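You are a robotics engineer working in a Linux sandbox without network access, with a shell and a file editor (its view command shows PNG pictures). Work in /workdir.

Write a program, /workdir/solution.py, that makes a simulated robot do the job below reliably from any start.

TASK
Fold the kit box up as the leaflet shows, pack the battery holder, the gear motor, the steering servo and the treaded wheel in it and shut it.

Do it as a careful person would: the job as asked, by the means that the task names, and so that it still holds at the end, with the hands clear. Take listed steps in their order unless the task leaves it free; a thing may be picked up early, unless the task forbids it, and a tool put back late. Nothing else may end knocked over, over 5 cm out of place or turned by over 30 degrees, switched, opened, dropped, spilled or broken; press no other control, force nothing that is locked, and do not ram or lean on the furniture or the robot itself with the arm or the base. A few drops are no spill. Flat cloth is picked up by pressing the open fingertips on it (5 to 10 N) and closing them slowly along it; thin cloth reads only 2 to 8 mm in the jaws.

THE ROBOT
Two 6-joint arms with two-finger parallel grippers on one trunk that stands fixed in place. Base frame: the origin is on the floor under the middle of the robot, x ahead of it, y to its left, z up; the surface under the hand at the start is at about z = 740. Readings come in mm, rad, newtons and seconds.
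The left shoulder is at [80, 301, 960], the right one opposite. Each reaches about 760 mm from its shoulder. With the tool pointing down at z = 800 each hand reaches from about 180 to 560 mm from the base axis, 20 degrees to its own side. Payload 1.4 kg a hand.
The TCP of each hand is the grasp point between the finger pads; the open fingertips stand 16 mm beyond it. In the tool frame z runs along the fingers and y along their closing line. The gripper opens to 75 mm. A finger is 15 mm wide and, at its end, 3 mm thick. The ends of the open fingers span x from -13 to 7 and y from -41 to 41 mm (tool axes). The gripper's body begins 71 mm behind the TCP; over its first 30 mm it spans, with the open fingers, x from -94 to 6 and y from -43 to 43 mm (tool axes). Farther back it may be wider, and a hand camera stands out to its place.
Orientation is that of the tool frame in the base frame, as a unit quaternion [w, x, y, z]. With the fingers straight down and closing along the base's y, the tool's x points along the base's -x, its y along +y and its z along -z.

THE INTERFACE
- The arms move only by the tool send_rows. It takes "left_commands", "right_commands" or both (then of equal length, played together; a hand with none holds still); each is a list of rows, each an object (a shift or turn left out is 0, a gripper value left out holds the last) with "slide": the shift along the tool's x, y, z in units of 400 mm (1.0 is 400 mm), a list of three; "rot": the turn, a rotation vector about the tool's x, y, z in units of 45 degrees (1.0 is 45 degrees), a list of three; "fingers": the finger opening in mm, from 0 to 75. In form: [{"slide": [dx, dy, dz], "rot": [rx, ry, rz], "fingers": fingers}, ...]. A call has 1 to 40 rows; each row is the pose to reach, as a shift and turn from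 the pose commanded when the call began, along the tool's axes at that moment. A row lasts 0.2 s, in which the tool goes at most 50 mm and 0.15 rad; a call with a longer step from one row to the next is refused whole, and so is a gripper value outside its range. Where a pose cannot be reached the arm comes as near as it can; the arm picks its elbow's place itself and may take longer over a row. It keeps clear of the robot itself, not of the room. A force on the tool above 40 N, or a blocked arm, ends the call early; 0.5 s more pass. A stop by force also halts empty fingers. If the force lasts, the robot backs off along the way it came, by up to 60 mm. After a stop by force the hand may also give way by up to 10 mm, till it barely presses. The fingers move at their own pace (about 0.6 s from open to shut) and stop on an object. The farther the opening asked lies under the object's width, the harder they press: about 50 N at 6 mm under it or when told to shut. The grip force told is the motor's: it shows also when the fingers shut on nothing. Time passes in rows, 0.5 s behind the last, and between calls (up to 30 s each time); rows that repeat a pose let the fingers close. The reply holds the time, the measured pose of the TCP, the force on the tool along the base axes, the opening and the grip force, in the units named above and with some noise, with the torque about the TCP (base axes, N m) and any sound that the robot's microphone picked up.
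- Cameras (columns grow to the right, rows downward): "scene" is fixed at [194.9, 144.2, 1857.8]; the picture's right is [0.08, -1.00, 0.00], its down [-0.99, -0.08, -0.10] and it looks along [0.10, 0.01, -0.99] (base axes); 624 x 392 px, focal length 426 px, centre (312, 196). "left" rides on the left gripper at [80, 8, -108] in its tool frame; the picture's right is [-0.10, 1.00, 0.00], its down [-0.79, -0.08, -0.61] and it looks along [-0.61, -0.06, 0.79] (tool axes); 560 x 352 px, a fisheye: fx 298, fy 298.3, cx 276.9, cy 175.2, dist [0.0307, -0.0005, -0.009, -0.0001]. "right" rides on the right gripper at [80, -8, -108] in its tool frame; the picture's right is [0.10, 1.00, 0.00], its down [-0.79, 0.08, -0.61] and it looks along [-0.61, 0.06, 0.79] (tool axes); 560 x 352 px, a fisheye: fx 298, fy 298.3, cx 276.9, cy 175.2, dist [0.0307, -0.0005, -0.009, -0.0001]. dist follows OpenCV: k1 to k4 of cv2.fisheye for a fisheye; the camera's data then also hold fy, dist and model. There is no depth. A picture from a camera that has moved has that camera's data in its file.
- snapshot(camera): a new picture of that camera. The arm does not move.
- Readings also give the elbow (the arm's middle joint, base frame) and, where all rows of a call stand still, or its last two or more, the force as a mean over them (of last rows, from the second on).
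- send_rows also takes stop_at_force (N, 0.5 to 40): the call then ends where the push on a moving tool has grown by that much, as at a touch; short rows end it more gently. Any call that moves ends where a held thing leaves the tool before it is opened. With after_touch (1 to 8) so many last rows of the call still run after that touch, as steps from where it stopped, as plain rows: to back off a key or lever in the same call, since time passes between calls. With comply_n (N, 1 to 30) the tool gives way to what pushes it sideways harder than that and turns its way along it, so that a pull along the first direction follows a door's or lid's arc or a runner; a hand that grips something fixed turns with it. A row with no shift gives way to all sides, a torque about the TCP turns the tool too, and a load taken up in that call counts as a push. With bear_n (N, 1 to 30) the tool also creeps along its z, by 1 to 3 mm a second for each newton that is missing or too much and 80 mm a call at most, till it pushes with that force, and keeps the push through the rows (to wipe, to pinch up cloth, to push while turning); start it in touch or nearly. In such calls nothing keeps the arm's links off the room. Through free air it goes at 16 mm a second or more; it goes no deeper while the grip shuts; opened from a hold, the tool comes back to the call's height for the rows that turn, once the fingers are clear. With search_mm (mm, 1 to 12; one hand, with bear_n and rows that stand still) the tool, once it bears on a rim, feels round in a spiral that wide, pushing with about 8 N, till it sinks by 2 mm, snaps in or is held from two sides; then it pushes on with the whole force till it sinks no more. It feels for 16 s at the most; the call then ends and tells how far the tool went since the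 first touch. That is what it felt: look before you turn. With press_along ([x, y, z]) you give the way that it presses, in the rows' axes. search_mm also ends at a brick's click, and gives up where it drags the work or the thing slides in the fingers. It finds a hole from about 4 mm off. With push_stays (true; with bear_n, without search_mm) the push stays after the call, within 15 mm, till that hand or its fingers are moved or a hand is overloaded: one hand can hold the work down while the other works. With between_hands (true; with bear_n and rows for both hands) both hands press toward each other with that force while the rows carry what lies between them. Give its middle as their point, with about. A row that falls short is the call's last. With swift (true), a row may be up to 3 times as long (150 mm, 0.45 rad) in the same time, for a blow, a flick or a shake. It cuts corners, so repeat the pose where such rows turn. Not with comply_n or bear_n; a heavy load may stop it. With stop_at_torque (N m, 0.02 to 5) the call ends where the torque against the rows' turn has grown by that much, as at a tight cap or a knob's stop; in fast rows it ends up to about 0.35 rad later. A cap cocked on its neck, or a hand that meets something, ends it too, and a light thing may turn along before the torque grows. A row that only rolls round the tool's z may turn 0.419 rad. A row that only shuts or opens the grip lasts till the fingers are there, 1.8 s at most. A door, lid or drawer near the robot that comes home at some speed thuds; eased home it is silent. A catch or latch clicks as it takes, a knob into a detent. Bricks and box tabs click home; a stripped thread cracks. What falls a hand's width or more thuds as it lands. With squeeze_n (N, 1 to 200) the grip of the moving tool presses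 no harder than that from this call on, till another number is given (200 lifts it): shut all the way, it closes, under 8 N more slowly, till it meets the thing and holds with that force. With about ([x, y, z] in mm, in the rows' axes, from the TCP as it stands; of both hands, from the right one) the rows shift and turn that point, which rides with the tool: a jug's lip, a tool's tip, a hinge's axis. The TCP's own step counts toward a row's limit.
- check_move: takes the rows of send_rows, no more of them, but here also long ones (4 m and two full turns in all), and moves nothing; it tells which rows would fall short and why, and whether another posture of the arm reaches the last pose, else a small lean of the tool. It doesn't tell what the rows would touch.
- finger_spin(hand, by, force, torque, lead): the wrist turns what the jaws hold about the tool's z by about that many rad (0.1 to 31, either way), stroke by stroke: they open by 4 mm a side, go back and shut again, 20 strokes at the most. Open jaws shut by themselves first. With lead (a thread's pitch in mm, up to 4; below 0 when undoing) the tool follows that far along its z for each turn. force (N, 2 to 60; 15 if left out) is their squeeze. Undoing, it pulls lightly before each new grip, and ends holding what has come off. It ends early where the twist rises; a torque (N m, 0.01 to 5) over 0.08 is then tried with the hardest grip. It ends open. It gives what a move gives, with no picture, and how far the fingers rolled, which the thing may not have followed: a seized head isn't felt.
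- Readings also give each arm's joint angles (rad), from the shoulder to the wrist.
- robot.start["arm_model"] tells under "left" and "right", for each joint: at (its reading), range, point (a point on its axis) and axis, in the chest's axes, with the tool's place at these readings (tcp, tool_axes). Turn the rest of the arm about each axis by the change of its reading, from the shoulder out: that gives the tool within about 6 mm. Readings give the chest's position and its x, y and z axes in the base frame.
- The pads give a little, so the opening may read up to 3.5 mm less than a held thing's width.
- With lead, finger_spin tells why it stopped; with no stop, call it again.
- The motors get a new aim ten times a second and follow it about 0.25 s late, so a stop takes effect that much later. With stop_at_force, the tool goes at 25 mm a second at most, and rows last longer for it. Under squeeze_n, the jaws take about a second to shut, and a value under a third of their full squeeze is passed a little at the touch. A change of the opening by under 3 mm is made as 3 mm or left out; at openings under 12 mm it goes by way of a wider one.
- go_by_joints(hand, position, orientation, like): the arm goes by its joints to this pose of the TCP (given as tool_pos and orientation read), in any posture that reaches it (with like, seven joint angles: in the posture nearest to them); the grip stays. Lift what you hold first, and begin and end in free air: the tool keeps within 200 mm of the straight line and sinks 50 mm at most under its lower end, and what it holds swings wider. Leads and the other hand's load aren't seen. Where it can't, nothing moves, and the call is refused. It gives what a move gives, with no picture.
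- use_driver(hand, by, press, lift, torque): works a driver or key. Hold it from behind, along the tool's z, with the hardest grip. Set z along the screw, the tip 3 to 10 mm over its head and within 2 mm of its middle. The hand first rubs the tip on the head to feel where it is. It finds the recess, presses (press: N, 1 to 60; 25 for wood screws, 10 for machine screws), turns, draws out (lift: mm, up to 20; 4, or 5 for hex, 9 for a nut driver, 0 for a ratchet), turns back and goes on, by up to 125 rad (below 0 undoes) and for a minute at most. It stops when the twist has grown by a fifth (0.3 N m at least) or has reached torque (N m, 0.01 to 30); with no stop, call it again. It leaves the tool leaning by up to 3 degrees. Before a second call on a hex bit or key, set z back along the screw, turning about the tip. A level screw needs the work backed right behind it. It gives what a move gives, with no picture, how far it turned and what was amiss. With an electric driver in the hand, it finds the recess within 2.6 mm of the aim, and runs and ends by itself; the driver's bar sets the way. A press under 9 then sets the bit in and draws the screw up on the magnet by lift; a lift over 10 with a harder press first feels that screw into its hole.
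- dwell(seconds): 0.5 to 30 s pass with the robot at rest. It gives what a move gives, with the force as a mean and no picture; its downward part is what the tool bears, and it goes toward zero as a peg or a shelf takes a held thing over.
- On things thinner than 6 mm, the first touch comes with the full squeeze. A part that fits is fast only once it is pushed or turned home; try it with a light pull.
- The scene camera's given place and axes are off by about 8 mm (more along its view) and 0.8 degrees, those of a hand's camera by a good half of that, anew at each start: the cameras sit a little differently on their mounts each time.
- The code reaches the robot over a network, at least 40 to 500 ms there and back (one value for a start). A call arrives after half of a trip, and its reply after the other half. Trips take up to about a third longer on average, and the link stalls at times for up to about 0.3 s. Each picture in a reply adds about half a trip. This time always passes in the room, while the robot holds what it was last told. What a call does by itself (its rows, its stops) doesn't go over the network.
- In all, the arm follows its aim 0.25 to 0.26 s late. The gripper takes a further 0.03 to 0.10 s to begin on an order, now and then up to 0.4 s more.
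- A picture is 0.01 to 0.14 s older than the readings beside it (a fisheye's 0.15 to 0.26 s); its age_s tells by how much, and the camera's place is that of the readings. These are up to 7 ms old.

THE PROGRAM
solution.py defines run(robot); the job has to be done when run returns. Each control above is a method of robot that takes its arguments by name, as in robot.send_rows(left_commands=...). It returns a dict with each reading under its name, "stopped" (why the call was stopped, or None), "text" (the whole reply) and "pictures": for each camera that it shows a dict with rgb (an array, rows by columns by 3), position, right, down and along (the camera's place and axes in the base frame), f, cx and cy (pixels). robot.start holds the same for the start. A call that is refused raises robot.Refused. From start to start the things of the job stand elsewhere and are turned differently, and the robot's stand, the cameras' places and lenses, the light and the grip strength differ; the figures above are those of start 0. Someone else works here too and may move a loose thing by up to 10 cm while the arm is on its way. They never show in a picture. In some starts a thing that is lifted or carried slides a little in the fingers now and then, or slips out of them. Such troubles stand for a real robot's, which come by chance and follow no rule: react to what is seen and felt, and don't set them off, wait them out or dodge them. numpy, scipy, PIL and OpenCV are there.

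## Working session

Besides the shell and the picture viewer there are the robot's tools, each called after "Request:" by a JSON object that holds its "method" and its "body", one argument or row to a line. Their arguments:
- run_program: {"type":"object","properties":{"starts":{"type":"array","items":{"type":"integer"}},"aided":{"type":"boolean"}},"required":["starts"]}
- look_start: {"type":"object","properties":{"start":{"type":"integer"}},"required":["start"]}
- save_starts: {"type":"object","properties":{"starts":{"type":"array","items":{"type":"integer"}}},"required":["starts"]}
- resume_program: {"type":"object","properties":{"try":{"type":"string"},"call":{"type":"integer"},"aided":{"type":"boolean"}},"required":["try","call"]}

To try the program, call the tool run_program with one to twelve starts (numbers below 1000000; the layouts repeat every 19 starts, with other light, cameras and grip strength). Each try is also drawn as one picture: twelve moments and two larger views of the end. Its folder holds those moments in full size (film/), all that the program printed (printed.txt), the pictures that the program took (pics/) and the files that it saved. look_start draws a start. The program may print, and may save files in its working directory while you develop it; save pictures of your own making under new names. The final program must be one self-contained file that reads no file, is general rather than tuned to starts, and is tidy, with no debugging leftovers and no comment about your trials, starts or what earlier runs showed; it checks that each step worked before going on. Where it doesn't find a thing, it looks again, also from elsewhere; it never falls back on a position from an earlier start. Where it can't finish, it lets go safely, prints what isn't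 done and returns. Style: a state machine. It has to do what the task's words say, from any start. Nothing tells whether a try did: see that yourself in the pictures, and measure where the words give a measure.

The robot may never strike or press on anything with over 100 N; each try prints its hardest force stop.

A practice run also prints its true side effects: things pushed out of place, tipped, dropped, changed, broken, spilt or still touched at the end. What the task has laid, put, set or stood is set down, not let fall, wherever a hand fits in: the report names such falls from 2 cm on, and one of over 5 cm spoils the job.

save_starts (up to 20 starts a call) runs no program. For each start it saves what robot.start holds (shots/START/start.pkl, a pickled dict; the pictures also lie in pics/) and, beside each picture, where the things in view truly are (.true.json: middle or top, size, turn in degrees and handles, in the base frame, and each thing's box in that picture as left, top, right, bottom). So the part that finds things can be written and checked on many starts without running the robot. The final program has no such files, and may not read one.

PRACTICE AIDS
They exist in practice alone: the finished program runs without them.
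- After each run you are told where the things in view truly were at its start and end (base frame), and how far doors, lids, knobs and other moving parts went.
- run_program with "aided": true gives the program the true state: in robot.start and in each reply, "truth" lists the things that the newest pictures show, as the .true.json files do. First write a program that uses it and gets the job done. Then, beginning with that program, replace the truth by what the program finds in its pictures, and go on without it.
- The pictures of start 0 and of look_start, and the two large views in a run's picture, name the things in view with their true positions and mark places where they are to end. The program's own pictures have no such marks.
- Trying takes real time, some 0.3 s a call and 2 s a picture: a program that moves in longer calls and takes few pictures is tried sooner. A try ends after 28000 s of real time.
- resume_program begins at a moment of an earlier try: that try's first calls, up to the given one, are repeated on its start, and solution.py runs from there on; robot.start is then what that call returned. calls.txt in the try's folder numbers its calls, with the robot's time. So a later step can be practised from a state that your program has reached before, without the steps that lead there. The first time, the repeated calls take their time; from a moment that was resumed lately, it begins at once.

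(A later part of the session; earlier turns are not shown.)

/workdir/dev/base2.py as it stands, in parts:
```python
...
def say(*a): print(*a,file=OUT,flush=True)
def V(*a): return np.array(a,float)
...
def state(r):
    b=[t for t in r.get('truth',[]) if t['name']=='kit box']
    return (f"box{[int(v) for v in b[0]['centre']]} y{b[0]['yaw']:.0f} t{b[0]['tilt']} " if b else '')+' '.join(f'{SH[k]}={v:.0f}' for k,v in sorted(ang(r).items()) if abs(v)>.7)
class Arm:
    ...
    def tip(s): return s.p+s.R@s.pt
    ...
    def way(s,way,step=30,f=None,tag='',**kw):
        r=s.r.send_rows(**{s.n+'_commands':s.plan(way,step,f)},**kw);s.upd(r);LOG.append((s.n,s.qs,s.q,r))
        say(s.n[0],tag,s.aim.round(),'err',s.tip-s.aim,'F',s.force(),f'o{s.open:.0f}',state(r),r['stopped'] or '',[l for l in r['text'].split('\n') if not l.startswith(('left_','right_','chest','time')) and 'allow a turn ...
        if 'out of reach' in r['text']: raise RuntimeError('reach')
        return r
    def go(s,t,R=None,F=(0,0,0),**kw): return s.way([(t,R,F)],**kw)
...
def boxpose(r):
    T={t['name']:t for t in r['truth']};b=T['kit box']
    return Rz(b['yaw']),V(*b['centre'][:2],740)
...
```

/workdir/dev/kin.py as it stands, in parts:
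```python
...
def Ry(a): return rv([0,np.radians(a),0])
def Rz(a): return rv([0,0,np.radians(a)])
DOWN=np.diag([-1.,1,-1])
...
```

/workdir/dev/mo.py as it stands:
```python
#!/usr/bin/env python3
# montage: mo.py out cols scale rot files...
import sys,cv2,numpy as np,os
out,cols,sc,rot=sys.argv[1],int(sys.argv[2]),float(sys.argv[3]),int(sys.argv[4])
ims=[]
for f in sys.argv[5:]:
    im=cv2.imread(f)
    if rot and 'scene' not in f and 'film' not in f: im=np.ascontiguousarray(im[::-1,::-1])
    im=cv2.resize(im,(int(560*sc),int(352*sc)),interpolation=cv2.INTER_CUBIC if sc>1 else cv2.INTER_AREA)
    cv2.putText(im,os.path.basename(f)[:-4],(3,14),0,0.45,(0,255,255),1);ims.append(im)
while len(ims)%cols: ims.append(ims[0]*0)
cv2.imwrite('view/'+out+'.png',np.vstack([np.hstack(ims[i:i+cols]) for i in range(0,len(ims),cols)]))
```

```bash
cd /workdir
cat > dev/t6.py <<'E'
import pickle,sys,numpy as np
np.set_printoptions(suppress=True,precision=1,linewidth=170)
for run,sl in (('014',slice(1,6)),('014',slice(-16,None)),('011',slice(4,11)),('012',slice(5,12))):
    for e in [e for e in pickle.load(open(f'runs/{run}_start9/log.pkl','rb')) if e[0]!='snap'][sl]:
        n,qs,q,r=e;print(run,r[n+'_tool_pos'],r[n+'_ft_force'],r[n+'_ft_torque'],np.degrees(qs[-1]-q))
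E
python3 dev/t6.py
```

```text
014 [309.9, -254.4, 766.3] [0.0, -1.7, 9.7] [-0.18, 0.02, 0.07] [ 0.7  0.9  1.2 -2.9  0.4  0.7]
014 [309.4, -244.5, 767.3] [2.3, -6.0, 0.2] [-0.07, 0.03, 0.01] [ 1.3 -0.8  0.5 -0.9 -1.9  1.5]
014 [310.0, -237.4, 766.7] [0.6, -3.7, -0.8] [-0.05, 0.0, -0.06] [ 1.  -0.9  0.2 -0.2 -2.2  1.2]
014 [309.4, -233.8, 776.2] [2.3, -4.2, -0.7] [-0.08, 0.01, -0.01] [ 0.9 -1.3  0.3  0.4 -2.5  1.1]
014 [309.4, -222.2, 782.9] [1.8, -6.5, 3.9] [0.0, -0.12, -0.03] [ 1.4 -0.3 -0.8 -1.  -4.1  1.7]
014 [396.9, -222.6, 758.9] [0.3, -0.6, 5.9] [0.01, -0.06, 0.0] [ 0.2  0.7  0.3 -1.1  1.1  0.7]
014 [396.9, -222.8, 758.8] [1.9, -1.3, 9.0] [0.02, 0.05, 0.01] [ 0.2  1.7  0.6 -2.   1.   0.6]
014 [397.3, -222.5, 759.1] [1.7, -0.6, 4.9] [0.03, 0.07, -0.03] [ 0.2  0.1  0.1 -3.8  1.2  0.6]
014 [397.7, -223.0, 758.8] [-1.9, -0.5, 5.5] [0.01, 0.04, 0.01] [ 0.2 -0.2 -0.1 -5.2  1.3  0.5]
014 [398.1, -222.7, 758.9] [-0.3, -0.1, 3.7] [0.04, 0.13, -0.04] [ 0.1 -0.2 -0.6 -6.4  1.4  0.5]
014 [398.4, -222.7, 758.7] [-4.4, -0.3, 5.1] [-0.01, 0.08, -0.01] [ 0.  -0.4 -0.8 -7.9  1.6  0.4]
014 [399.3, -223.3, 758.6] [-3.6, -0.1, 4.2] [-0.02, 0.16, 0.02] [-0.  -0.5 -1.2 -9.   1.6  0.3]
014 [401.7, -223.4, 758.8] [-1.3, -0.1, 2.7] [-0.01, -0.02, -0.02] [-0.1  0.9 -0.6  0.9  0.6 -0.1]
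014 [396.8, -345.2, 755.6] [-2.4, -0.9, 6.8] [0.0, 0.01, -0.02] [ 0.1  0.9 -0.3 -0.9  0.3  0.2]
014 [396.5, -345.7, 755.2] [-2.2, 0.1, 9.1] [0.03, 0.01, 0.03] [ 0.2  1.7  0.3 -2.1  0.1  0.1]
014 [396.9, -346.1, 755.5] [0.0, 0.6, 5.4] [0.0, 0.06, -0.03] [-0.2 -0.3  0.7 -4.6  0.  -0.1]
014 [397.1, -346.3, 755.7] [-0.1, 0.7, 5.6] [-0.05, 0.12, 0.02] [-0.1 -0.1 -0.1 -5.4 -0.1 -0.1]
014 [397.4, -346.1, 755.6] [-3.3, 0.6, 5.2] [-0.03, 0.02, 0.02] [-0.  -0.4 -0.3 -6.9 -0.1 -0.1]
014 [397.9, -345.4, 755.3] [-5.8, 0.0, 6.2] [-0.02, 0.04, 0.01] [-0.1 -0.5 -0.7 -8.2 -0.2 -0.2]
014 [398.2, -345.9, 755.4] [-4.5, 0.7, 5.8] [-0.02, 0.12, 0.01] [ 0.  -0.7 -1.  -9.6 -0.3 -0.1]
014 [403.9, -347.5, 755.4] [-1.9, 0.9, 4.1] [-0.01, -0.02, 0.02] [-0.   0.5  0.   1.   0.5  0.1]
011 [290.4, -68.8, 767.3] [-1.3, 1.8, 0.7] [0.0, 0.08, 0.05] [-0.1  0.4  0.4 -0.2  0.5 -0.1]
011 [290.4, -68.9, 764.5] [-1.8, -0.1, 6.1] [0.0, 0.16, 0.04] [-0.3  1.8  0.6 -1.1 -0.2 -0.2]
011 [298.1, -67.9, 765.4] [-6.9, 1.3, 2.9] [-0.06, 0.21, 0.01] [-2.2  0.7 -0.6 -5.5  6.5 -1.9]
011 [301.1, -65.5, 768.6] [-6.9, 1.2, -1.8] [-0.07, 0.19, 0.01] [-1.7 -1.9 -1.2 -4.6  7.  -1.9]
011 [301.4, -65.5, 771.7] [-5.6, -1.6, -3.8] [-0.04, 0.23, 0.05] [-1.7 -1.9 -1.3 -4.3  7.  -1.8]
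011 [301.5, -65.3, 772.6] [-6.5, 0.5, -3.2] [-0.07, 0.16, -0.04] [-1.7 -2.1 -1.3 -4.3  6.9 -1.7]
011 [336.9, -71.4, 794.1] [-0.7, -1.4, -0.1] [-0.04, 0.06, 0.04] [ 0.1 -1.  -0.2 -0.7  1.3 -0.5]
012 [309.2, -239.9, 760.7] [1.6, -0.4, 7.6] [-0.17, -0.03, 0.04] [ 0.2  1.1  0.7 -1.5  0.4  0.1]
012 [309.2, -238.7, 760.4] [1.7, -4.2, 6.6] [-0.18, 0.0, 0.04] [ 1.   0.5  0.4 -1.8 -2.3  0.9]
012 [309.0, -235.1, 763.7] [1.2, -2.4, -0.9] [-0.04, 0.02, 0.01] [ 0.5 -0.8 -0.3 -0.5 -2.1  0.7]
012 [308.9, -235.3, 766.7] [0.1, -2.4, -1.6] [-0.05, -0.05, 0.05] [ 0.6 -0.8 -0.6 -0.4 -2.   0.8]
012 [309.4, -235.0, 769.4] [-0.6, -1.7, -1.9] [-0.05, -0.04, -0.01] [ 0.5 -0.9 -0.5 -0.4 -2.   0.7]
012 [312.1, -229.0, 774.1] [0.3, -0.9, -2.2] [-0.07, 0.02, -0.01] [ 0.1 -0.8 -0.2 -0.1 -0.8  0.4]
012 [312.7, -228.6, 778.0] [0.5, -0.3, -0.8] [-0.03, -0.09, 0.02] [ 0.1 -0.8 -0.3  0.2 -0.7  0.3]
```

```bash
cd /workdir && ls . dev runs && cat dev/base2.py && cat b.sh o.sh p.sh
```

```text
.:
b.sh
dev
mont.py
o.sh
p.sh
pics
runs
shots
solution.py
start0
tab.py
view

dev:
base0.py
base1.py
base2.py
cam.py
e1.py
kin.py
mo.py
model.py
t1.py
t2.py
t3.py
t4.py
t5.py
t6.py
tail.py
trueposes.pkl

runs:
002_start0
003_start0
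004_start9
005_start9
006_start9
007_start9
008_start9
009_start9
010_start9
011_start9
012_start9
013_start9
014_start9
015_start9
import cv2, pickle, time
np.set_printoptions(suppress=True,precision=1,linewidth=170)
KP=np.array([80,80,80,10,10,10.])
LAG=np.radians([.25,.75,.45,.3,.4,.3])
OUT=open('out.txt','w');LOG=[]
def say(*a): print(*a,file=OUT,flush=True)
def V(*a): return np.array(a,float)
def ang(r):
    return {t['name'][8:]:t['now'] for t in r.get('truth',[]) if 'now' in t}
SH={'left side':'Ls','right side':'Rs','left front ear':'Lfe','right front ear':'Rfe','left back ear':'Lbe','right back ear':'Rbe','front wall':'Fw','wall top':'Top','inner wall':'In','back wall':'Bw','lid':'Lid','lid flap':'Flap','left lid wing':'Lw','right lid wing':'Rw'}
def state(r):
    b=[t for t in r.get('truth',[]) if t['name']=='kit box']
    return (f"box{[int(v) for v in b[0]['centre']]} y{b[0]['yaw']:.0f} t{b[0]['tilt']} " if b else '')+' '.join(f'{SH[k]}={v:.0f}' for k,v in sorted(ang(r).items()) if abs(v)>.7)
class Arm:
    def __init__(s,robot,name):
        s.r=robot;s.n=name;s.K=Kin(MODEL[name]);s.upd(robot.start);s.cp=s.p.copy();s.cR=s.R.copy();s.qd=s.q.copy();s.qc=s.q.copy();s.lag=np.zeros(6);s.F=np.zeros(3);s.dp=s.p.copy();s.dR=s.R.copy();s.pt=V(1,0,16)
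    def upd(s,r):
        s.p=np.array(r[s.n+'_tool_pos']);s.R=q2R(r[s.n+'_orientation']);s.last=r;s.q=s.K.ik(s.p,s.R,np.array(r[s.n+'_joint angles'])[IDX])[0];s.open=r[s.n+'_opening']
    @property
    def tip(s): return s.p+s.R@s.pt
    @property
    def aim(s): return s.dp+s.dR@s.pt
    def plan(s,way,step=30,f=None):
        "way: list of (tip, R, force)"
        rows=[];c0,C0=s.cp,s.cR;qs=[]
        for w in way:
            t1=np.array(w[0],float);R1=s.dR if len(w)<2 or w[1] is None else w[1];F1=np.zeros(3) if len(w)<3 else np.array(w[2],float)
            t0,R0,F0=s.aim,s.dR,s.F;rot=logR(R1@R0.T)
            n=max(1,int(np.ceil(max(np.linalg.norm(t1-t0)/step,np.linalg.norm(rot)/0.11+np.linalg.norm((F1-F0)*[1,1,.3])/2))))
            for k in range(1,n+1):
                a=k/n;R=rv(rot*a)@R0;t=t0+(t1-t0)*a;F=F0+(F1-F0)*a
                q,m=s.K.ik(t-R@s.pt,R,s.qd)
                if m<0.01: raise RuntimeError(f'unreachable {s.n} {t} {np.degrees(q)}')
                s.lag=np.clip(s.lag+(q-s.qd)*4,-LAG,LAG);s.qd=q
                _,_,P,A=s.K.fk(q,True)
                s.qc=q+s.lag+np.cross(A,t-P)@F/1000/KP
                s.cp,s.cR=s.K.fk(s.qc);qs.append(s.qc)
                row=dict(slide=list(C0.T@(s.cp-c0)/400),rot=list(logR(C0.T@s.cR)/(np.pi/4)))
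                if f is not None: row['fingers']=f
                rows.append(row)
            s.dp,s.dR,s.F=t1-R1@s.pt,R1,F1
        s.qs=qs
        return rows
    def force(s):
        _,_,P,A=s.K.fk(s.q,True);J=np.cross(A,s.tip-P)/1000/KP[:,None]
        return np.linalg.lstsq(J/LAG[:,None],(s.qc-s.q-s.lag)/LAG,rcond=None)[0]
    def way(s,way,step=30,f=None,tag='',**kw):
        r=s.r.send_rows(**{s.n+'_commands':s.plan(way,step,f)},**kw);s.upd(r);LOG.append((s.n,s.qs,s.q,r))
        say(s.n[0],tag,s.aim.round(),'err',s.tip-s.aim,'F',s.force(),f'o{s.open:.0f}',state(r),r['stopped'] or '',[l for l in r['text'].split('\n') if not l.startswith(('left_','right_','chest','time')) and 'allow a turn' not in l] or '')
        if 'out of reach' in r['text']: raise RuntimeError('reach')
        return r
    def go(s,t,R=None,F=(0,0,0),**kw): return s.way([(t,R,F)],**kw)
    def snap(s,c=None):
        r=s.r.snapshot(camera=c or s.n);LOG.append(('snap',c or s.n,s.last,r));say('snap',state(r));return r
def boxpose(r):
    T={t['name']:t for t in r['truth']};b=T['kit box']
    return Rz(b['yaw']),V(*b['centre'][:2],740)
def sync(h,dz=0):
    r=h.r.go_by_joints(hand=h.n,position=[float(v) for v in h.p+[0,0,dz]],orientation=R2q(h.R));h.cp=h.p+[0,0,dz];h.cR=h.R;h.dp=h.cp.copy();h.dR=h.R;h.upd(r);h.qd=h.q.copy();h.F=np.zeros(3)
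cd /workdir; cat dev/kin.py dev/model.py dev/base2.py dev/e1.py dev/tail.py > solution.py
cd /workdir; D=$(ls -d runs/* | tail -1); echo $D; cat $D/out.txt | sed "s/\. / /g;s/\.]/]/g;s/  */ /g;s/\[ /[/g"
cd /workdir; D=$(ls -d runs/* | tail -1); dev/mo.py b ${1:-2} ${2:-1} 1 $(ls $D/pics/*.png | grep -v /000_ | tail -${3:-12})
```

```bash
cd /workdir && cat dev/e1.py dev/tail.py dev/kin.py dev/cam.py
```

```text
def main(robot):
    L=Arm(robot,'left');R=Arm(robot,'right');sync(R,40)
    B,b=boxpose(robot.start);W=lambda *p:B@V(*p)+b
    R.pt=V(1,3,16)
    Q=B@Rx(45)@DOWN
    R.way([(W(-110,-155,40),Q),(W(-110,-145,6),)],step=15,f=0)
    R.go(W(-110,-127,6),step=4)
    arc=lambda a,r=48:(W(-110,-78-r*np.cos(np.radians(a-2)),1.5+r*np.sin(np.radians(a-2))),)
    a0=10
    for top,back in ((60,15),(90,25),(120,40),(145,50),(165,60)):
        if top>130: R.go(R.aim,B@Rx(15 if top<150 else -5)@DOWN)
        for a in list(np.linspace(a0,top,5))[1:]+[top-10,top-20,back]:
            R.way([arc(x) for x in np.linspace(a0,a,int(abs(a-a0)/6)+2)[1:]],tag=round(a));a0=a
    R.snap()
    for k in range(3): say(state(robot.dwell(seconds=20)))
def run(robot):
    try: main(robot)
    except Exception:
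        import traceback;say(traceback.format_exc())
    pickle.dump(LOG,open('log.pkl','wb'))
import numpy as np
from scipy.spatial.transform import Rotation as Rot
def q2R(q): return Rot.from_quat([q[1],q[2],q[3],q[0]]).as_matrix()
def R2q(R):
    q=Rot.from_matrix(R).as_quat(); return [float(q[3]),float(q[0]),float(q[1]),float(q[2])]
def rv(v):
    v=np.asarray(v,float);a=np.sqrt(v@v)
    if a<1e-12: return np.eye(3)
    x,y,z=v/a;K=np.array([[0,-z,y],[z,0,-x],[-y,x,0]])
    return np.eye(3)+np.sin(a)*K+(1-np.cos(a))*K@K
def logR(R): return Rot.from_matrix(R).as_rotvec()
def Rx(a): return rv([np.radians(a),0,0])
def Ry(a): return rv([0,np.radians(a),0])
def Rz(a): return rv([0,0,np.radians(a)])
DOWN=np.diag([-1.,1,-1])
IDX=[0,1,3,4,5,6]
class Kin:
    def __init__(s,m,chest=(0,0,960)):
        s.q0=np.array(m['at'])[IDX];s.lim=np.array(m['range'])[IDX]
        s.pt=np.array(m['point'])[IDX]+chest;a=np.array(m['axis'])[IDX];s.ax=a/np.linalg.norm(a,axis=1)[:,None]
        s.tcp=np.array(m['tcp'])+chest
        u,_,v=np.linalg.svd(np.array(m['tool_axes']).T);s.R0=u@v
    def fk(s,q,full=False):
        R=np.eye(3);t=np.zeros(3);P=[];A=[]
        for i in range(6):
            P.append(R@s.pt[i]+t);A.append(R@s.ax[i])
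            Q=rv(s.ax[i]*(q[i]-s.q0[i]));t=t+R@(s.pt[i]-Q@s.pt[i]);R=R@Q
        if full: return R@s.tcp+t,R@s.R0,np.array(P),np.array(A)
        return R@s.tcp+t,R@s.R0
    def ik(s,p,R,q=None,it=40):
        q=np.array(s.q0 if q is None else q,float)
        for k in range(it):
            p1,R1,P,A=s.fk(q,True)
            e=np.r_[(p-p1)/200,logR(R@R1.T)]
            if e@e<1e-9: break
            J=np.vstack([np.cross(A,p1-P).T/200,A.T])
            dq=np.linalg.solve(J.T@J+1e-4*np.eye(6),J.T@e)
            q+=dq*min(1,0.4/np.abs(dq).max())
        m=min((q-s.lim[:,0]).min(),(s.lim[:,1]-q).min())
        if e@e>1e-5: m=-9
        return q,m
import numpy as np, cv2
from kin import *
class Cam:
    def __init__(s,pic):
        s.rgb=pic['rgb'];s.p=np.array(pic['position'],float)
        u,_,v=np.linalg.svd(np.array([pic['right'],pic['down'],pic['along']]).T);s.R=u@v
        s.f=np.array([pic['f'],pic.get('fy',pic['f'])]);s.c=np.array([pic['cx'],pic['cy']]);s.k=pic.get('dist');s.model=pic.get('model')
    def proj(s,X):
        Y=(X-s.p)@s.R
        if s.k is None: return Y[...,:2]/Y[...,2:]*s.f+s.c
        r=np.hypot(Y[...,0],Y[...,1])+1e-9;t=np.arctan2(r,Y[...,2]);t2=t*t;k=s.k
        d=t*(1+t2*(k[0]+t2*(k[1]+t2*(k[2]+t2*k[3]))))
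        return Y[...,:2]*(d/r)[...,None]*s.f+s.c
```

View /workdir/start0/pics/000_scene.png

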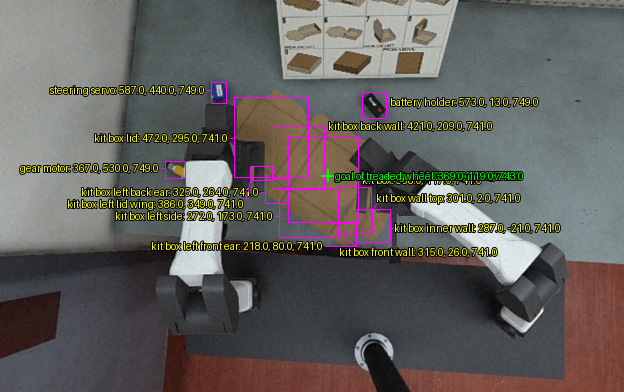

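```bash
cd /workdir && ls view | head -80; ls runs/015_start9 runs/015_start9/film; cat runs/015_start9/printed.txt | head; cat start0/pics/000_scene.true.json 2>/dev/null | head -50; python3 -c "
import json
for t in json.load(open('shots/9/pics/000_scene.true.json')): print(t)
" | cut -c1-400
```

```text
a.png
b.png
m0.png
m1.png
m2.png
m3.png
runs/015_start9:
calls.txt
film
film.png
log.pkl
out.txt
pics
printed.txt
solution.py

runs/015_start9/film:
00_27s.png
01_39s.png
02_52s.png
03_65s.png
04_89s.png
05_101s.png
06_113s.png
07_126s.png
08_142s.png
09_160s.png
10_208s.png
11_229s.png
time_s
things
```

View /workdir/runs/015_start9/film.png

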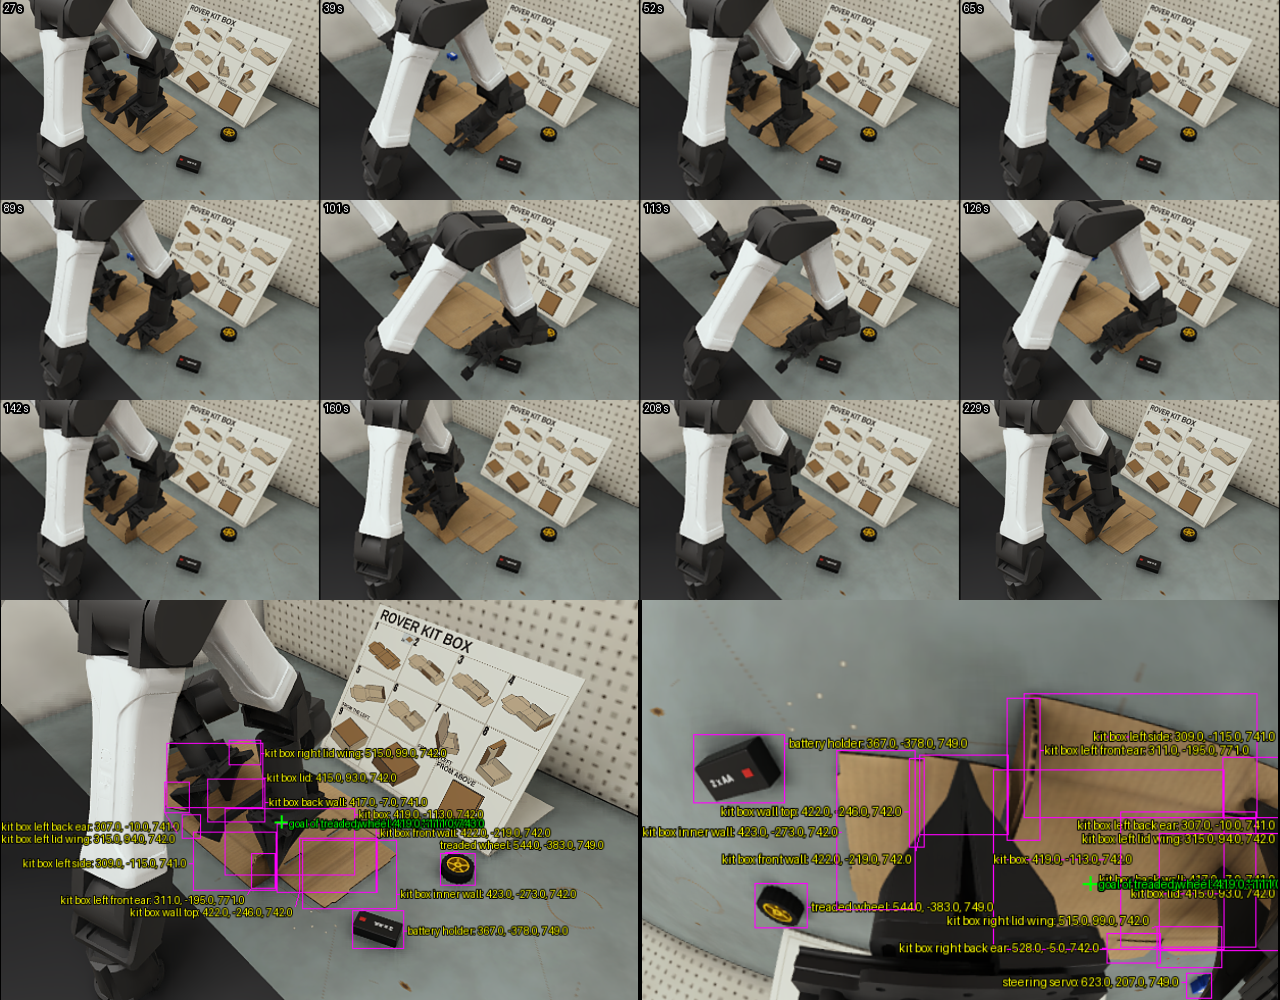

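```bash
cd /workdir && python3 -c "
import json
for t in json.load(open('shots/9/pics/000_scene.true.json'))['things']: print(t)
" | cut -c1-420; ls pics | head -30; cat dev/model.py | cut -c1-1500
```

```text
{'name': 'kit box', 'centre': [418.0, -112.0, 742.0], 'size': [173.0, 163.0, 3.0], 'yaw': 1.0, 'tilt': 0, 'foot_top_z': [740.0, 743.0], 'box': [210, 179, 345, 269]}
{'name': 'battery holder', 'centre': [367.0, -378.0, 749.0], 'size': [64.0, 32.0, 18.0], 'yaw': 114.0, 'tilt': 0, 'foot_top_z': [740.0, 758.0], 'box': [344, 304, 394, 341]}
{'name': 'kit box inside', 'top': [418.0, -110.0, 743.0], 'size': [146.0, 126.0], 'yaw': 1.0}
{'name': 'gear motor', 'centre': [481.0, 283.0, 749.0], 'size': [65.0, 22.0, 19.0], 'yaw': 23.0, 'tilt': 0, 'foot_top_z': [740.0, 759.0], 'box': [173, 109, 193, 131]}
{'name': 'steering servo', 'centre': [623.0, 207.0, 749.0], 'size': [54.0, 39.0, 19.0], 'yaw': 88.0, 'tilt': 0, 'foot_top_z': [740.0, 759.0]}
{'name': 'treaded wheel', 'centre': [544.0, -383.0, 749.0], 'size': [50.0, 50.0, 18.0], 'yaw': -37.0, 'tilt': 0, 'foot_top_z': [740.0, 758.0], 'box': [430, 248, 464, 279]}
{'name': 'kit box left front ear', 'centre': [310.0, -221.0, 742.0], 'handles': [[320.0, -244.0, 742.0]], 'moves': 'turns', 'axis': [-1.0, -0.02, 0.0], 'pivot': [309.0, -192.0, 742.0], 'now': 0.0, 'shut_open': [90.0, 0.0], 'box': [246, 268, 292, 301]}
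{'name': 'kit box wall top', 'centre': [421.0, -245.0, 742.0], 'moves': 'turns', 'axis': [-1.0, -0.02, 0.0], 'pivot': [421.0, -241.0, 742.0], 'now': 0.0, 'shut_open': [90.0, 0.0], 'box': [291, 233, 367, 287]}
{'name': 'kit box front wall', 'centre': [420.0, -218.0, 742.0], 'moves': 'turns', 'axis': [-1.0, -0.02, 0.0], 'pivot': [420.0, -193.0, 742.0], 'now': 0.0, 'shut_open': [90.0, 0.0], 'box': [269, 219, 366, 286]}
{'name': 'kit box inner wall', 'centre': [422.0, -272.0, 742.0], 'handles': [[422.0, -288.0, 741.0]], 'moves': 'turns', 'axis': [-1.0, -0.02, 0.0], 'pivot': [421.0, -248.0, 742.0], 'now': 0.0, 'shut_open': [90.0, 0.0], 'box': [294, 235, 386, 302]}
{'name': 'kit box left side', 'centre': [308.0, -114.0, 742.0], 'moves': 'turns', 'axis': [-0.02, 1.0, 0.0], 'pivot': [332.0, -114.0, 742.0], 'now': -0.0, 'shut_open': [90.0, 0.0], 'box': [187, 220, 268, 284]}
{'name': 'kit box left lid wing', 'centre': [314.0, 96.0, 741.0], 'handles': [[300.0, 106.0, 741.0]], 'moves': 'turns', 'axis': [-0.02, 1.0, 0.0], 'pivot': [333.0, 93.0, 741.0], 'now': 0.0, 'shut_open': [90.0, 0.0], 'box': [140, 172, 194, 207]}
{'name': 'kit box left back ear', 'centre': [306.0, -9.0, 742.0], 'handles': [[315.0, 12.0, 742.0]], 'moves': 'turns', 'axis': [1.0, 0.02, 0.0], 'pivot': [306.0, -36.0, 742.0], 'now': -0.0, 'shut_open': [90.0, 0.0], 'box': [176, 207, 209, 232]}
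{'name': 'kit box lid', 'centre': [415.0, 94.0, 741.0], 'moves': 'turns', 'axis': [1.0, 0.02, 0.0], 'pivot': [416.0, 18.0, 741.0], 'now': 0.1, 'shut_open': [90.0, 0.0], 'box': [152, 139, 266, 206]}
{'name': 'kit box right front ear', 'centre': [531.0, -217.0, 742.0], 'handles': [[527.0, -240.0, 742.0]], 'moves': 'turns', 'axis': [-1.0, -0.02, 0.0], 'pivot': [531.0, -188.0, 742.0], 'now': 0.0, 'shut_open': [90.0, 0.0], 'box': [345, 206, 383, 234]}
{'name': 'kit box back wall', 'centre': [416.0, -6.0, 742.0], 'moves': 'turns', 'axis': [1.0, 0.02, 0.0], 'pivot': [417.0, -30.0, 742.0], 'now': -0.1, 'shut_open': [90.0, 0.0], 'box': [194, 168, 283, 220]}
MODEL={'left': {'at': [-0.07121, 0.05498, 0.0, 1.88426, 1.2055, 1.57638, -0.08238], 'range': [[-2.58309, 3.01942], [-1.53589, 2.05949], [0.0, 0.0], [0.03491, 3.05433], [-1.53589, 1.53589], [0.03491, 3.10669], [-2.05949, 2.05949]], 'point': [[60.0, 300.0, -40.9], [80.0, 301.4, 0.0], [80.0, 301.4, 0.0], [94.4, 302.4, 263.6], [344.0, 320.2, 231.3], [383.1, 323.0, 157.2], [343.6, 320.4, 122.0]], 'axis': [[0.0, 0.0, -1.0], [-0.0711, 0.9975, 0.0], [0.0, 0.0, 0.0], [-0.0711, 0.9975, 0.0], [-0.0711, 0.9975, 0.0], [0.9975, 0.0711, -0.0031], [0.0035, -0.0053, 1.0]], 'slides': [False, False, False, False, False, False, False], 'tcp': [299.1, 321.6, -8.8], 'tool_axes': [[-0.9999, 0.0112, 0.0036], [0.0113, 0.9999, 0.0053], [-0.0035, 0.0053, -1.0]]}, 'right': {'at': [0.86568, 0.48607, 0.0, 1.32889, 1.32401, 1.56416, 0.86184], 'range': [[-2.58309, 3.01942], [-1.53589, 2.05949], [0.0, 0.0], [0.03491, 3.05433], [-1.53589, 1.53589], [0.03491, 3.10669], [-2.05949, 2.05949]], 'point': [[60.0, -300.0, -40.9], [72.9, -284.8, 0.0], [72.9, -284.8, 0.0], [152.9, -190.8, 233.4], [316.3, 1.2, 232.4], [342.1, 31.5, 158.6], [316.4, 1.6, 123.1]], 'axis': [[0.0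, 0.0, 1.0], [-0.7616, 0.6481, 0.0], [0.0, 0.0, 0.0], [-0.7616, 0.6481, 0.0], [-0.7616, 0.6481, 0.0], [-0.6481, -0.7616, -0.0027], [-0.0034, 0.0063, -1.0]], 'slides': [False, False, False, False, False, False, False], 'tcp': [271.9, 2.3, -7.7], 'tool_axes': [[-1.0, -0.0038, 0.0033], [-0.0038, 1.0, 0.0064], [-0.0034, 0.0063, -1.0]]}}
```

```bash
cd /workdir && for r in 007 008 009; do echo == $r; sed -n '/^def main/,/^def run/p' runs/${r}_start9/solution.py; done; cat runs/009_start9/out.txt | sed "s/\. / /g;s/\.]/]/g;s/  */ /g;s/\[ /[/g" | cut -c1-150 | head -50
```

```text
== 007
def main(robot):
    L=Arm(robot,'left');R=Arm(robot,'right')
    B=Rz(1);b=V(418,-112,740);W=lambda *p:B@V(*p)+b
    Q=Rx(20)@DOWN
    R.go(W(40,-50,60),Q,f=0);R.go(W(40,-50,3),F=(0,0,-10),step=10)
    Q=Ry(-20)@Rz(-90)@DOWN
    L.go(W(-143,40,60),Q,f=0);L.go(W(-143,40,8),step=15);L.snap('scene')
    L.go(W(-143,40,0),F=(0,0,-2),step=4)
    L.go(W(-138,40,0),F=(2,0,0),step=2);L.snap()
    def arc(a,r=50): return W(-86.5-r*np.cos(np.radians(a))-2,40,r*np.sin(np.radians(a)))
    for a in (2,4,7,10,15,22,30):
        L.go(arc(a),F=(2,0,0),step=2,tag=a)
    L.snap()
    for x,z in ((-120,25),(-110,28),(-100,30),(-90,30),(-100,30),(-110,30),(-120,30),(-135,25),(-90,30),(-75,30),(-65,30),(-100,30),(-135,25),(-65,30),(-50,20),(-47,12),(-50,30),(-100,30),(-135,25),(-135,25)):
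        L.go(W(x,40,z),step=6,tag=(x,z))
    L.snap('scene')
    for k in range(2): say(state(robot.dwell(seconds=15)))
def run(robot):
== 008
def main(robot):
    L=Arm(robot,'left');R=Arm(robot,'right')
    B,b=boxpose(robot.start);W=lambda *p:B@V(*p)+b
    Q=Rz(20)@Ry(-15)@DOWN
    R.go(W(60,-20,60),Q,f=70);R.go(W(60,-20,2),step=10);R.go(R.aim,F=(0,0,-18))
    L.go(W(-150,20,80),Rz(-90)@DOWN,f=20)
    for tilt,F in ((12,3),(30,3),(50,3),(12,6),(30,6),(50,6)):
        B,b=boxpose(L.last)
        L.pt=V(1,-11.5,16)
        Q=B@Ry(-tilt)@Rz(-90)@DOWN
        L.way([(W(-143,20,30),Q),(W(-143,20,8),)],step=15,tag=(tilt,F))
        L.go(W(-141,20,0),F=(0,0,-2),step=4);z=L.tip[2]-740
        L.way([(W(-136,20,z),None,(1,0,-2)),(W(-136,20,z),None,(F,0,-2))],step=2)
        for a in (0,2,4,7,12):
            r=L.go(W(-136,20,z+a),F=(F,0,0),step=1,tag=a)
            if L.tip[0]>W(-130,20,0)[0]:break
        if ang(r)['left side']>5: break
        L.go(W(-143,20,30))
    else: return
    L.snap()
    for x,z in ((-120,25),(-110,28),(-100,30),(-90,30),(-100,30),(-110,30),(-120,30),(-135,25)):
        L.go(W(x,20,z),step=6,tag=(x,z),f=75)
    L.snap()
    for k in range(2): say(state(robot.dwell(seconds=10)))
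def run(robot):
== 009
def main(robot):
    L=Arm(robot,'left');R=Arm(robot,'right')
    B,b=boxpose(robot.start);W=lambda *p:B@V(*p)+b
    Q=Rz(70)@Ry(-28)@DOWN
    R.go(W(45,-30,60),Q,f=70);R.go(W(45,-30,2),step=10);R.go(R.aim,F=(0,0,-18))
    L.go(W(-150,40,80),Ry(-15)@Rz(-90)@DOWN,f=20)
    for tilt,F in ((12,3),(30,3),(50,3),(12,6),(30,6),(50,6)):
        B,b=boxpose(L.last)
        L.pt=V(1,-11.5,16)
        Q=B@Ry(-tilt)@Rz(-90)@DOWN
        L.way([(W(-143,30,30),Q),(W(-143,30,8),)],step=15,tag=(tilt,F))
        L.go(W(-141,30,0),F=(0,0,-2),step=4);z=L.tip[2]-740
        L.way([(W(-136,30,z),None,(1,0,-2)),(W(-136,30,z),None,(F,0,-2))],step=2)
        for a in (0,2,4,7,12):
            r=L.go(W(-136,30,z+a),F=(F,0,0),step=1,tag=a)
            if L.tip[0]>W(-130,30,0)[0]:break
        if ang(r)['left side']>5: break
        L.go(W(-143,30,30))
    else: return
    L.snap()
    for x,z in ((-120,25),(-110,28),(-100,30),(-90,30),(-100,30),(-110,30),(-120,30),(-135,25)):
        L.go(W(x,30,z),step=6,tag=(x,z),f=75)
    L.snap()
    for k in range(2): say(state(robot.dwell(seconds=10)))
def run(robot):
r [464 -141 800] err [-2.2 -1.8 -1.4] F [-0.1 0 0.9] o70 box[418, -112, 742] y1 t0 
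r [464 -141 742] err [-2.5 -1.1 3.3] F [0.3 0.2 -0.5] o70 box[418, -112, 741] y1 t0 
r [464 -141 742] err [-4.9 -3.3 0.4] F [0.6 0.7 -19.8] o70 box[418, -112, 741] y1 t0 
l [267 -75 820] err [0.4 -0.2 -0.7] F [-0.1 0 0.4] o20 box[418, -112, 741] y1 t0 
l (12, 3) [274 -85 748] err [1.1 1.2 -2.3] F [-0.2 -0.1 1.1] o20 box[418, -112, 741] y1 t0 
l [276 -84 740] err [-1.1 1.4 2.7] F [0.4 -0.2 -3 ] o20 box[418, -112, 741] y1 t0 
l [281 -84 743] err [-0.3 0.4 0.7] F [3.2 -0.1 -2.2] o21 box[418, -112, 741] y1 t0 
l 0 [281 -84 743] err [-0.1 0.3 1.1] F [3.4 -0.2 -1 ] o21 box[418, -112, 741] y1 t0 
l 2 [281 -84 745] err [-0.4 -0.2 -0.4] F [3.3 -0.1 -0.6] o21 box[418, -112, 741] y1 t0 
l 4 [281 -84 747] err [-0.1 -0.1 -0.4] F [3.4 -0.2 -0.9] o21 box[418, -112, 741] y1 t0 Ls=2 
l 7 [281 -84 750] err [0.1 -0.1 -3 ] F [3.2 -0.1 -0.1] o21 box[419, -112, 741] y1 t0 Ls=2 
l 12 [281 -84 755] err [14.8 -1.2 2.4] F [0.7 -0.1 1.7] o20 box[419, -112, 741] y1 t0 Ls=1 
l [274 -85 770] err [-0.1 2.1 -2.4] F [-0.3 -0.2 0.4] o20 box[419, -112, 741] y1 t0 Ls=1 
l (30, 3) [275 -85 748] err [-0.2 0.9 -1.8] F [-0.7 0.4 1 ] o20 box[419, -112, 741] y1 t0 Ls=1 
l [277 -84 740] err [-1.6 3.5 2.3] F [0.5 -0.4 -2.7] o20 box[418, -112, 741] y1 t0 Ls=1 
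l [282 -84 742] err [-1.2 4 1 ] F [3.8 -0.8 -2.9] o20 box[419, -112, 741] y1 t0 
l 0 [282 -84 742] err [-1 4.1 1.1] F [3.8 -0.9 -0.8] o21 box[419, -112, 741] y1 t0 
l 2 [282 -84 744] err [-0.9 4 -0.2] F [3.3 -0.6 -0.1] o21 box[419, -112, 741] y1 t0 
l 4 [282 -84 746] err [-0.9 3.9 -2.1] F [3.1 -0.5 0.2] o21 box[419, -112, 741] y1 t0 
l 7 [282 -84 749] err [10.2 2.5 2.7] F [0.3 -0.3 1.9] o20 box[419, -112, 741] y1 t0 
l [275 -85 770] err [1.9 -1 0.7] F [-0.1 0.2 -1.1] o20 box[419, -112, 741] y1 t0 
l (50, 3) [275 -85 748] err [-0.9 -0.4 22.7] F [1.3 -5.2 8.1] o20 box[419, -112, 741] y1 t0 ["left hand out of reach, approached as far as the arm can
Traceback (most recent call last):
 File "solution.py", line 125, in run
 try: main(robot)
 ~~~~^^^^^^^
 File "solution.py", line 110, in main
 L.way([(W(-143,30,30),Q),(W(-143,30,8),)],step=15,tag=(tilt,F))
 ~~~~~^^^^^^^^^^^^^^^^^^^^^^^^^^^^^^^^^^^^^^^^^^^^^^^^^^^^^^^^^^
 File "solution.py", line 92, in way
 if 'out of reach' in r['text']: raise RuntimeError('reach')
 ^^^^^^^^^^^^^^^^^^^^^^^^^^^
RuntimeError: reach
```

```bash
cd /workdir && cat > dev/e1.py <<'E'
def main(robot):
    L=Arm(robot,'left');R=Arm(robot,'right')
    B,b=boxpose(robot.start);W=lambda *p:B@V(*p)+b
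    Q=Rz(70)@Ry(-28)@DOWN
    R.go(W(45,-20,60),Q,f=70);R.go(W(45,-20,2),step=10);R.go(R.aim,F=(0,0,-18))
    L.go(W(-150,40,80),Ry(-15)@Rz(-90)@DOWN,f=20)
    F=5
    for name,tilt,f,yaw,pt in (('in',4,75,-90,(1,-37.5,16)),('out',0,0,-90,(1,3,16)),('out',8,0,-90,(1,3,16)),('out',15,0,-90,(1,3,16)),('back',0,0,0,(-5,0,16)),('front',-3,0,-180,(7,0,16)),('front',4,0,-180,(7,0,16))):
        B,b=boxpose(L.last)
        L.pt=V(*pt)
        if yaw==-180: yaw=-160
        Q=B@Ry(-tilt)@Rz(yaw)@DOWN
        say('=====',name,tilt)
        L.way([(W(-143,30,30),Q),(W(-143,30,8),)],step=15,f=f)
        L.go(W(-141,30,0),F=(0,0,-2),step=4);z=L.tip[2]-740
        L.way([(W(-136,30,z),None,(1,0,-2)),(W(-136,30,z),None,(F,0,-2)),(W(-136,30,z),None,(F,0,-.5))],step=2)
        r=L.go(W(-136,30,z+11),F=(F,0,1),step=3)
        say(state(robot.dwell(seconds=2)))
        L.way([(W(-143,30,z+11),),(W(-143,30,30),)])
E
sh b.sh
```

```text
(no output)
```

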